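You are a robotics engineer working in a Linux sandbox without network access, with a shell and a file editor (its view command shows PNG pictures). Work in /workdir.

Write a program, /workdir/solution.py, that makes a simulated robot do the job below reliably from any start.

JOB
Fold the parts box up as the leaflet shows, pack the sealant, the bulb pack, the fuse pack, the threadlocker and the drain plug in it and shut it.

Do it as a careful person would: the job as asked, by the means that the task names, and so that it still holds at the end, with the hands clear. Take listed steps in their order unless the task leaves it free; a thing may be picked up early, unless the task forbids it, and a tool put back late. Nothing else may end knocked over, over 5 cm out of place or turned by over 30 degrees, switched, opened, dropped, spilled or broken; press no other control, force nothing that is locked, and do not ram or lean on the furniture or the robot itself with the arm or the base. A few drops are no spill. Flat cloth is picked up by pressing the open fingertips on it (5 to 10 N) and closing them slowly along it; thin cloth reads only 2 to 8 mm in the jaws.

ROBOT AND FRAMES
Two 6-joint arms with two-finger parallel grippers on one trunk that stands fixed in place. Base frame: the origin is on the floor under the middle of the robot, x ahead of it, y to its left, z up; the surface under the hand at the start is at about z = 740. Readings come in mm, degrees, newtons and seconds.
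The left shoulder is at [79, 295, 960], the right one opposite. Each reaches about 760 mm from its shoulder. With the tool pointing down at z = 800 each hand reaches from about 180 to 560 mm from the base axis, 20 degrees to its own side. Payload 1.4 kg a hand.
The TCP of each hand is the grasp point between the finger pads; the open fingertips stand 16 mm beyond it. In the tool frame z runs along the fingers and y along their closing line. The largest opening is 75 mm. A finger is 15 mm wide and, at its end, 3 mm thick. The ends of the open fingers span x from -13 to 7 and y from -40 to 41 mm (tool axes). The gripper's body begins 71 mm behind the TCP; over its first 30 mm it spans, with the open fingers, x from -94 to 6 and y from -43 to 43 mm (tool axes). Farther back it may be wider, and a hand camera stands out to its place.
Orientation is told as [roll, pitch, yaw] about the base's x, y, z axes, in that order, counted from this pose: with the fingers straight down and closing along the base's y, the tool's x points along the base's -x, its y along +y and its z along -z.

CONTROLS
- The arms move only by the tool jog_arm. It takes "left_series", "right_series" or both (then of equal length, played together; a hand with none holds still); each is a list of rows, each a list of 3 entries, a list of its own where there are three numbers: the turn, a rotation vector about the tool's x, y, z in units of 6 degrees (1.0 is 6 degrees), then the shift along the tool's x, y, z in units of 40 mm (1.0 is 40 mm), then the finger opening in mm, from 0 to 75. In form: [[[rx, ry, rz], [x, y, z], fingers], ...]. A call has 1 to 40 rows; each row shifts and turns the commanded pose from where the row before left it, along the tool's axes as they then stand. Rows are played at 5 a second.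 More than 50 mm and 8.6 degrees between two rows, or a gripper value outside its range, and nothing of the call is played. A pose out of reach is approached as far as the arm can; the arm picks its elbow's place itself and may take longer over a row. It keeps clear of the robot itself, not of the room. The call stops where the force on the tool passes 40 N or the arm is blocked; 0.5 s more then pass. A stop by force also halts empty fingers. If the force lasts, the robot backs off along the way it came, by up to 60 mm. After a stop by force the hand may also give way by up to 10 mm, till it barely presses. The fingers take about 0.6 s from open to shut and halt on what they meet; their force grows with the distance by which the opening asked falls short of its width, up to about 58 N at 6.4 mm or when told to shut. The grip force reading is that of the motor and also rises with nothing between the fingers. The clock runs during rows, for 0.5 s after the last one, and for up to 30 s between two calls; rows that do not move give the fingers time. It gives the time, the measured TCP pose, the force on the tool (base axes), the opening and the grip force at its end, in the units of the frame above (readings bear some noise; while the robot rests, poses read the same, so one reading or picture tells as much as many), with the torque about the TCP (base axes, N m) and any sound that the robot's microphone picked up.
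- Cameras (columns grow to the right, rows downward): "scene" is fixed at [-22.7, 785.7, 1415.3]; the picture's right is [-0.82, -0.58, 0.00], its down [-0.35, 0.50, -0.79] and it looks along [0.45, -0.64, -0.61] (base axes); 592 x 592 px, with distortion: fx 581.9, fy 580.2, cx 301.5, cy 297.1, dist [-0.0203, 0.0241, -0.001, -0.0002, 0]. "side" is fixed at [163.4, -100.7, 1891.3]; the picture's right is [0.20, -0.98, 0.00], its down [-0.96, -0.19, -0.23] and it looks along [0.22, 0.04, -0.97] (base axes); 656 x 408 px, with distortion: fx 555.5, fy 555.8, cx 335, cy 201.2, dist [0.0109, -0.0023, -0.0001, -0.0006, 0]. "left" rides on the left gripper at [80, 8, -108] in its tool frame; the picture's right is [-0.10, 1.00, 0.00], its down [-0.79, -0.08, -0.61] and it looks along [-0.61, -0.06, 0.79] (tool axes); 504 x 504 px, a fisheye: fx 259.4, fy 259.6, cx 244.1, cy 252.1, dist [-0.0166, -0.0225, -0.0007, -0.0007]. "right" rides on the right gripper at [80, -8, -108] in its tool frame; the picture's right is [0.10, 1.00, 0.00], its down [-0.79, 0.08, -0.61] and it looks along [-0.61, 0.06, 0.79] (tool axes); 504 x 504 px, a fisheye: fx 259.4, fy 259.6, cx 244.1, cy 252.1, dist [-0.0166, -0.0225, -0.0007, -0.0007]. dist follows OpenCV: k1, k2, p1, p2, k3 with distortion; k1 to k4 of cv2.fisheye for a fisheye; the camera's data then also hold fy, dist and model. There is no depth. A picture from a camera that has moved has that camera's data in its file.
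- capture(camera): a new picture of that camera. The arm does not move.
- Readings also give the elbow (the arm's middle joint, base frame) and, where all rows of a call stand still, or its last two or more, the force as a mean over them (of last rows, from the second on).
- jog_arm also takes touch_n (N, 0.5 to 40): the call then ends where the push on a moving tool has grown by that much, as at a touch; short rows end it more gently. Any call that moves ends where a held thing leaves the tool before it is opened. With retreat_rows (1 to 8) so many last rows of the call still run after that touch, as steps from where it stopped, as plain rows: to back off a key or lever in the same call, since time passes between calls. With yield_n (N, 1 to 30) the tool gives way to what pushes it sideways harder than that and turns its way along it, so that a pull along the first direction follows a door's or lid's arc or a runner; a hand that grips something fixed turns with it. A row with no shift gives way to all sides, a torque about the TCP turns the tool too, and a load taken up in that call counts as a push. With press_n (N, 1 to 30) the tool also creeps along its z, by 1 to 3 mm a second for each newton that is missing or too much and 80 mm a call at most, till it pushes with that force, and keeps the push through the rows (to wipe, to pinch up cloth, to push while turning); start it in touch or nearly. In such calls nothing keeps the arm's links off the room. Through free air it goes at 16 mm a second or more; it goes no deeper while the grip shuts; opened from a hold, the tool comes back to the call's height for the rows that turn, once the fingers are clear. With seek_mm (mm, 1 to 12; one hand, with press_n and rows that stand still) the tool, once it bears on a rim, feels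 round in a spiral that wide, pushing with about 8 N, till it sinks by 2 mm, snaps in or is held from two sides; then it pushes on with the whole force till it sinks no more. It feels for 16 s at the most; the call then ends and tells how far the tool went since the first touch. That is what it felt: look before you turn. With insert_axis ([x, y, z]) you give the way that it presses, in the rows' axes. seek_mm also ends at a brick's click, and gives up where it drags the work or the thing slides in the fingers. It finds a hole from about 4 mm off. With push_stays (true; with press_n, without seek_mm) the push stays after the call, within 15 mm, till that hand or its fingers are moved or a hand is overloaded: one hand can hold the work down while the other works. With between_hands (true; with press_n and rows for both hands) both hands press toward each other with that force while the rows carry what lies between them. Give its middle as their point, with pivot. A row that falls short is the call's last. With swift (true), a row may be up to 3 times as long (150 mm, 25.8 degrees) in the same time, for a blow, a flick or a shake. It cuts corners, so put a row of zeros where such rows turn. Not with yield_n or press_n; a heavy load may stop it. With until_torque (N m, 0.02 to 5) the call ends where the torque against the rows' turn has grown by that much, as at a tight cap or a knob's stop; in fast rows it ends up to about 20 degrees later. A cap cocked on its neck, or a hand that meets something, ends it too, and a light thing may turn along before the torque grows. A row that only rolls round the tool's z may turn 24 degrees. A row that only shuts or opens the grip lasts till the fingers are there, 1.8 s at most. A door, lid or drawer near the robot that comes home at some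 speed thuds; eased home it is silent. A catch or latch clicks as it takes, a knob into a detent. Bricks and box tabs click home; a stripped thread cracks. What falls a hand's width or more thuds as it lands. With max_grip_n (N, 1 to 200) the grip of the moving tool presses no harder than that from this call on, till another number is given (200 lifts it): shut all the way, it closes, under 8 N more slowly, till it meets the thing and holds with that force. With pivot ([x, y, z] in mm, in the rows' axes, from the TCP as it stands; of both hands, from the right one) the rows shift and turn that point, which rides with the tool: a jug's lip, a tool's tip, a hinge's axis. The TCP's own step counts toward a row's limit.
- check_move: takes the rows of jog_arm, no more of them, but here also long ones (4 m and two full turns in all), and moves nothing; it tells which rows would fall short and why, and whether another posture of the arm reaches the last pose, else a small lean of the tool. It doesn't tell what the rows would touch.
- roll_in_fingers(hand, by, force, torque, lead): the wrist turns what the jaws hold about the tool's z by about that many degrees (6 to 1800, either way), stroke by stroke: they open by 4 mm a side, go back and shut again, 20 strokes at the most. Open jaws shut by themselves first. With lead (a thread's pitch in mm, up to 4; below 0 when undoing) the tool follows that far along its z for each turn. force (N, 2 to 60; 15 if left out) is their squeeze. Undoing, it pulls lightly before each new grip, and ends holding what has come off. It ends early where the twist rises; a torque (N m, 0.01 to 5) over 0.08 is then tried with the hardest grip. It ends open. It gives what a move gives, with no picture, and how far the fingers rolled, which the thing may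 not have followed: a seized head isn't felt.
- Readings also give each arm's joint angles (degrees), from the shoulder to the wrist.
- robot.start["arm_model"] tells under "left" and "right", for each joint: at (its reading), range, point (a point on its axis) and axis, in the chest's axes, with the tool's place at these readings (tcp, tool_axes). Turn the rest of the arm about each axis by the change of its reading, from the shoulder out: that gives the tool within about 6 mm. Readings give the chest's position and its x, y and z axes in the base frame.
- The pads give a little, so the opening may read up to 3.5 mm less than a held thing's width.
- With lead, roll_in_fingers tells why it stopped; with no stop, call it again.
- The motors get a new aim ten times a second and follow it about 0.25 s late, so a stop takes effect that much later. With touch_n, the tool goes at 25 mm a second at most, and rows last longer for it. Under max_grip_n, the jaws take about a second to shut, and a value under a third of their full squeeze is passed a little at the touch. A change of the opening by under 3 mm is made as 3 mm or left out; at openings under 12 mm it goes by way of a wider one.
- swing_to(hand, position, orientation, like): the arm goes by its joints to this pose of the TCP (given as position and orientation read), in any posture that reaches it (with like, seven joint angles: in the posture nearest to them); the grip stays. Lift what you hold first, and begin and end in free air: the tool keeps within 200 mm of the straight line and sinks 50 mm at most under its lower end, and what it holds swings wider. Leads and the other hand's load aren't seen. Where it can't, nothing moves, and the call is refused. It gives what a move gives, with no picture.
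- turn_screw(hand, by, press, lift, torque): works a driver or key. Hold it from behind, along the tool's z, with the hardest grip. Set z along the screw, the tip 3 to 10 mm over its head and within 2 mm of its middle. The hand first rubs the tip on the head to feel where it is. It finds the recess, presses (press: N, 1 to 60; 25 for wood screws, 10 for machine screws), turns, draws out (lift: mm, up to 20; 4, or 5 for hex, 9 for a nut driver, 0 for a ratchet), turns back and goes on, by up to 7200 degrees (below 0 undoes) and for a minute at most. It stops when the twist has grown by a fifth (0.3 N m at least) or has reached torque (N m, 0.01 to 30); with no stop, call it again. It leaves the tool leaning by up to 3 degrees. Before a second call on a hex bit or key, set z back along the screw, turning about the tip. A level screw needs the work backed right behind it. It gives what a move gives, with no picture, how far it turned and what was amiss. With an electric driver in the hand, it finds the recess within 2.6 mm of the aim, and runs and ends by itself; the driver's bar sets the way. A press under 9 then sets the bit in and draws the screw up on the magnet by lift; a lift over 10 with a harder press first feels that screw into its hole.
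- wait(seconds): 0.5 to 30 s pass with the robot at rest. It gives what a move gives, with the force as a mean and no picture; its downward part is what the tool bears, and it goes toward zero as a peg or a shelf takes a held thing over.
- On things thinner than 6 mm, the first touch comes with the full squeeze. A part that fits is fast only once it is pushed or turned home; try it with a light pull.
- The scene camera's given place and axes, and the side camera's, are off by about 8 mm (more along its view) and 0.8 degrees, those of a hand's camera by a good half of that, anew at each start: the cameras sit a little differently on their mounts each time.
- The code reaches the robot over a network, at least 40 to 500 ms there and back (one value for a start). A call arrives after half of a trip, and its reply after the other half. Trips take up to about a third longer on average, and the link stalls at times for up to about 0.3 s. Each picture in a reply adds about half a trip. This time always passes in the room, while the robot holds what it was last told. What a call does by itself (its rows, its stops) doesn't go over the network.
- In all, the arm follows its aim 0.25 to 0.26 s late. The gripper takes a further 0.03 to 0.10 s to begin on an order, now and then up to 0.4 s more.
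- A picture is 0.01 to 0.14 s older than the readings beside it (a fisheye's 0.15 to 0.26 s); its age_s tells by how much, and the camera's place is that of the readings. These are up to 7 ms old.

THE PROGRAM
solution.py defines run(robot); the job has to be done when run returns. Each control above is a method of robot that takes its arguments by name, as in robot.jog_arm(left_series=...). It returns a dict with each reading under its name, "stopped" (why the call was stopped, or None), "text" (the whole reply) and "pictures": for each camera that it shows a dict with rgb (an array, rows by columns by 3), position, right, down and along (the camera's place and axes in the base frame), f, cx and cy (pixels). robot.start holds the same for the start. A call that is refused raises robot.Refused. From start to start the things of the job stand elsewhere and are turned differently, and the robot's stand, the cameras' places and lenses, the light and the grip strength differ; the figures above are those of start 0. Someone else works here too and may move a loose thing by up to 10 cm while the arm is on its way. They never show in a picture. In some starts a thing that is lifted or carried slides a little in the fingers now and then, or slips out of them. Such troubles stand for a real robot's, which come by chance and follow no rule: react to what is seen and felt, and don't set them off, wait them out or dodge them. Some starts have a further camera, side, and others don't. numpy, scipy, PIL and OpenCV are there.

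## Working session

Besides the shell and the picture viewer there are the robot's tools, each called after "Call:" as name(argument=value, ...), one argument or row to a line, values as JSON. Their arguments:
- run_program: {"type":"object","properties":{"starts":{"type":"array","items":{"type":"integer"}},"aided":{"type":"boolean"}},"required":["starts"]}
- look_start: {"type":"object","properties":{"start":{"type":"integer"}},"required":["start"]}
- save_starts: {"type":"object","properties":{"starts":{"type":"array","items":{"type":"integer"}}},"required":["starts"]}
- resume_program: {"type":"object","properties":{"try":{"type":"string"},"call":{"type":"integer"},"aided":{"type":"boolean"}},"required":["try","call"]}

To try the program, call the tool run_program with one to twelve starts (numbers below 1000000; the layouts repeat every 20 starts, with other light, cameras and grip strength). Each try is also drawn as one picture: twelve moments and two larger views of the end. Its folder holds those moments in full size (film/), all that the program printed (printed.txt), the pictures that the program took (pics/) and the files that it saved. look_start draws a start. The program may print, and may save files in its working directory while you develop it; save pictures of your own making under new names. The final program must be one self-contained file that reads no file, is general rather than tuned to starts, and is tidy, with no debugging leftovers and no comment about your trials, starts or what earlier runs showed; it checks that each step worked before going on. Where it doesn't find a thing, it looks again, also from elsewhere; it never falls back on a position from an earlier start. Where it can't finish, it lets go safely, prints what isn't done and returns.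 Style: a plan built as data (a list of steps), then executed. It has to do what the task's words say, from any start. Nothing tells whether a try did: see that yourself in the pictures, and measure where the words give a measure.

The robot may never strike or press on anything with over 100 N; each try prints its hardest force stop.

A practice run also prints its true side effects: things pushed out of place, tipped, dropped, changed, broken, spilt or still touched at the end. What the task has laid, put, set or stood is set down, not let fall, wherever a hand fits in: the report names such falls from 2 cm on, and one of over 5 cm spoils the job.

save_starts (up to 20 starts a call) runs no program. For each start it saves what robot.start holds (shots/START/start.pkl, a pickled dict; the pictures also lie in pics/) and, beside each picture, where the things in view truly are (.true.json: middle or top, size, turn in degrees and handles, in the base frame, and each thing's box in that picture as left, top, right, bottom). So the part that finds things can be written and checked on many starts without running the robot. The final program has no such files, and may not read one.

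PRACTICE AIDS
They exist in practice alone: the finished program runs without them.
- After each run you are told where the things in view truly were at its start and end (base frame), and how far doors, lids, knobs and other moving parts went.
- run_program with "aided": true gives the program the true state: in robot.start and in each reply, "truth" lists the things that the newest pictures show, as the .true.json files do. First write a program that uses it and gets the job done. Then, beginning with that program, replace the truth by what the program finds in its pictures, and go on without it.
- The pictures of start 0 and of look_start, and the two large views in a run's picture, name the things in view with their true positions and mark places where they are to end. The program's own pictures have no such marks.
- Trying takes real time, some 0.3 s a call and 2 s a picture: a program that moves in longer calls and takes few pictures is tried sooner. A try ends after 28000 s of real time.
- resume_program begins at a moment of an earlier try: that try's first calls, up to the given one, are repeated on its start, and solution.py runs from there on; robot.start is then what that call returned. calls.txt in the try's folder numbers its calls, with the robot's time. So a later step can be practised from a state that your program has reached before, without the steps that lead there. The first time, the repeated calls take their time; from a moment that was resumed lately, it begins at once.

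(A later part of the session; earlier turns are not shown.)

View /workdir/v/m1.png

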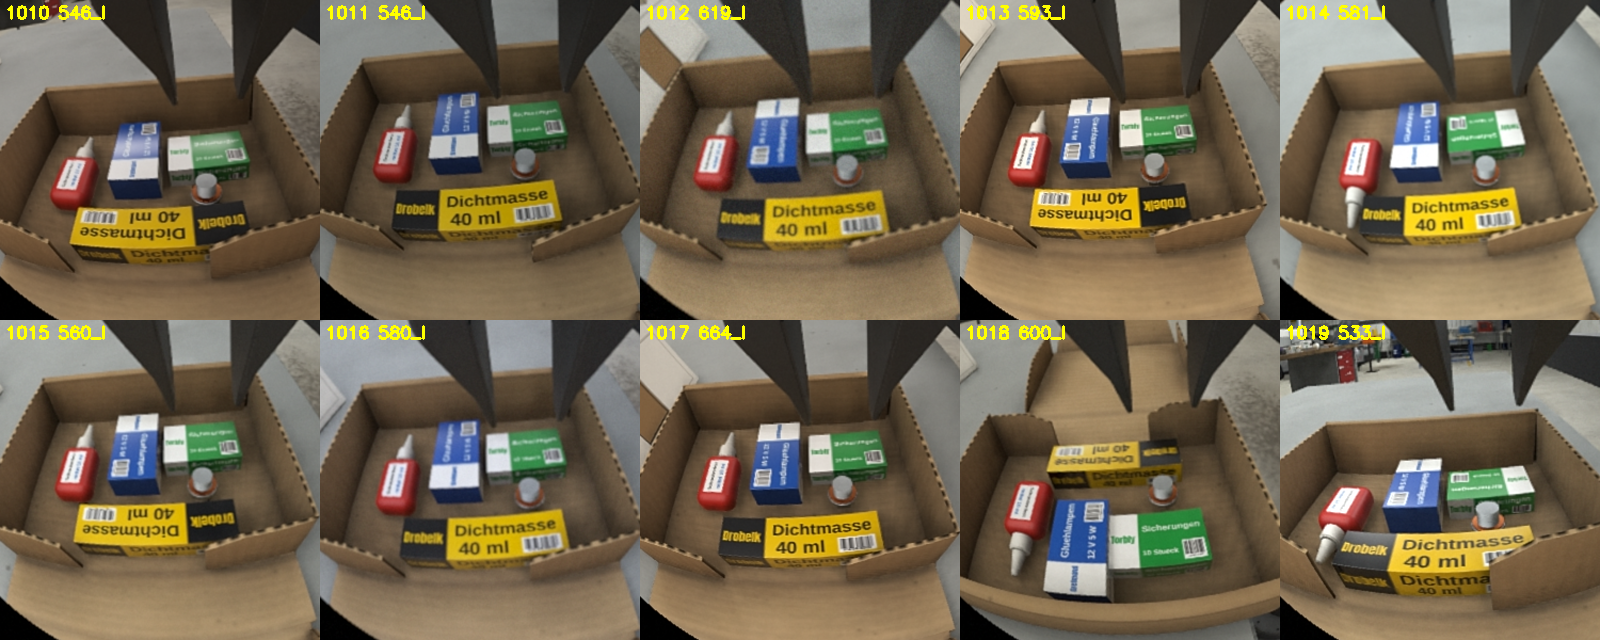

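View /workdir/v/m.png

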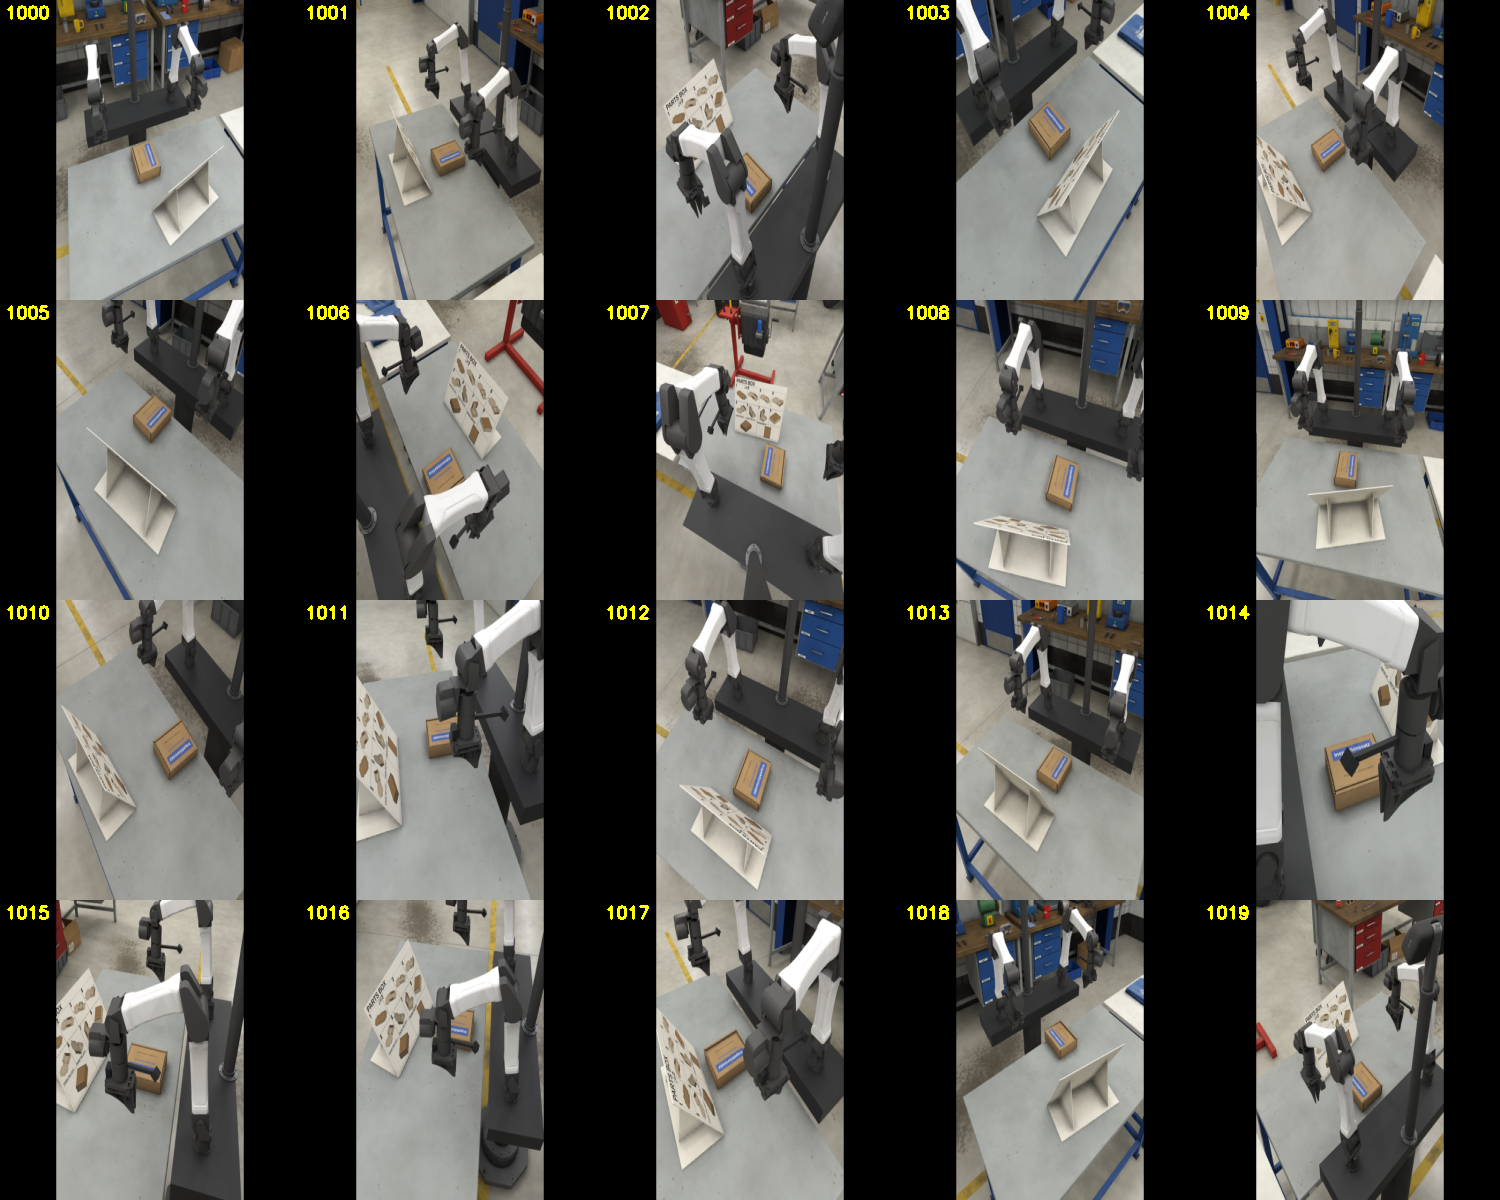

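```bash
cd /workdir && cmp solution.py final_113.py && echo same && head -8 solution.py && grep -c "" solution.py && grep -n "dev\b\|sys.path\|open(" solution.py; cat runs/11[34]_*/printed.txt | cut -c1-90 | sort | uniq -c
```

```text
same
"""Folds the parts box up, packs the five things in it and shuts it.

The job is the list PLAN at the end of this file. The hands' cameras find the flat blank, the leaflet's stand and
the things; the blank also tells where the soft arms truly are. One hand holds the box while the other one folds.
After each step a model of the box is fitted to a picture, and the step is tried again if its creases have not kept
their angles. Lengths are in mm, angles in degrees and forces in newtons.
"""
import itertools
2353
     20 The box is folded, packed and shut.
      1 While trying to lift the far side: a move was cut short: stopped in row 13 (right hand): t
      1 While trying to lift the far side: a move was cut short: stopped in row 14 (right hand): t
      1 While trying to pack the bulb pack: the bulb pack is not rightly in the fingers.
      1 While trying to pack the drain plug: a move was cut short: stopped in row 6 (left hand): t
      1 While trying to pack the sealant: a move was cut short: stopped in row 4 (right hand): the
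```

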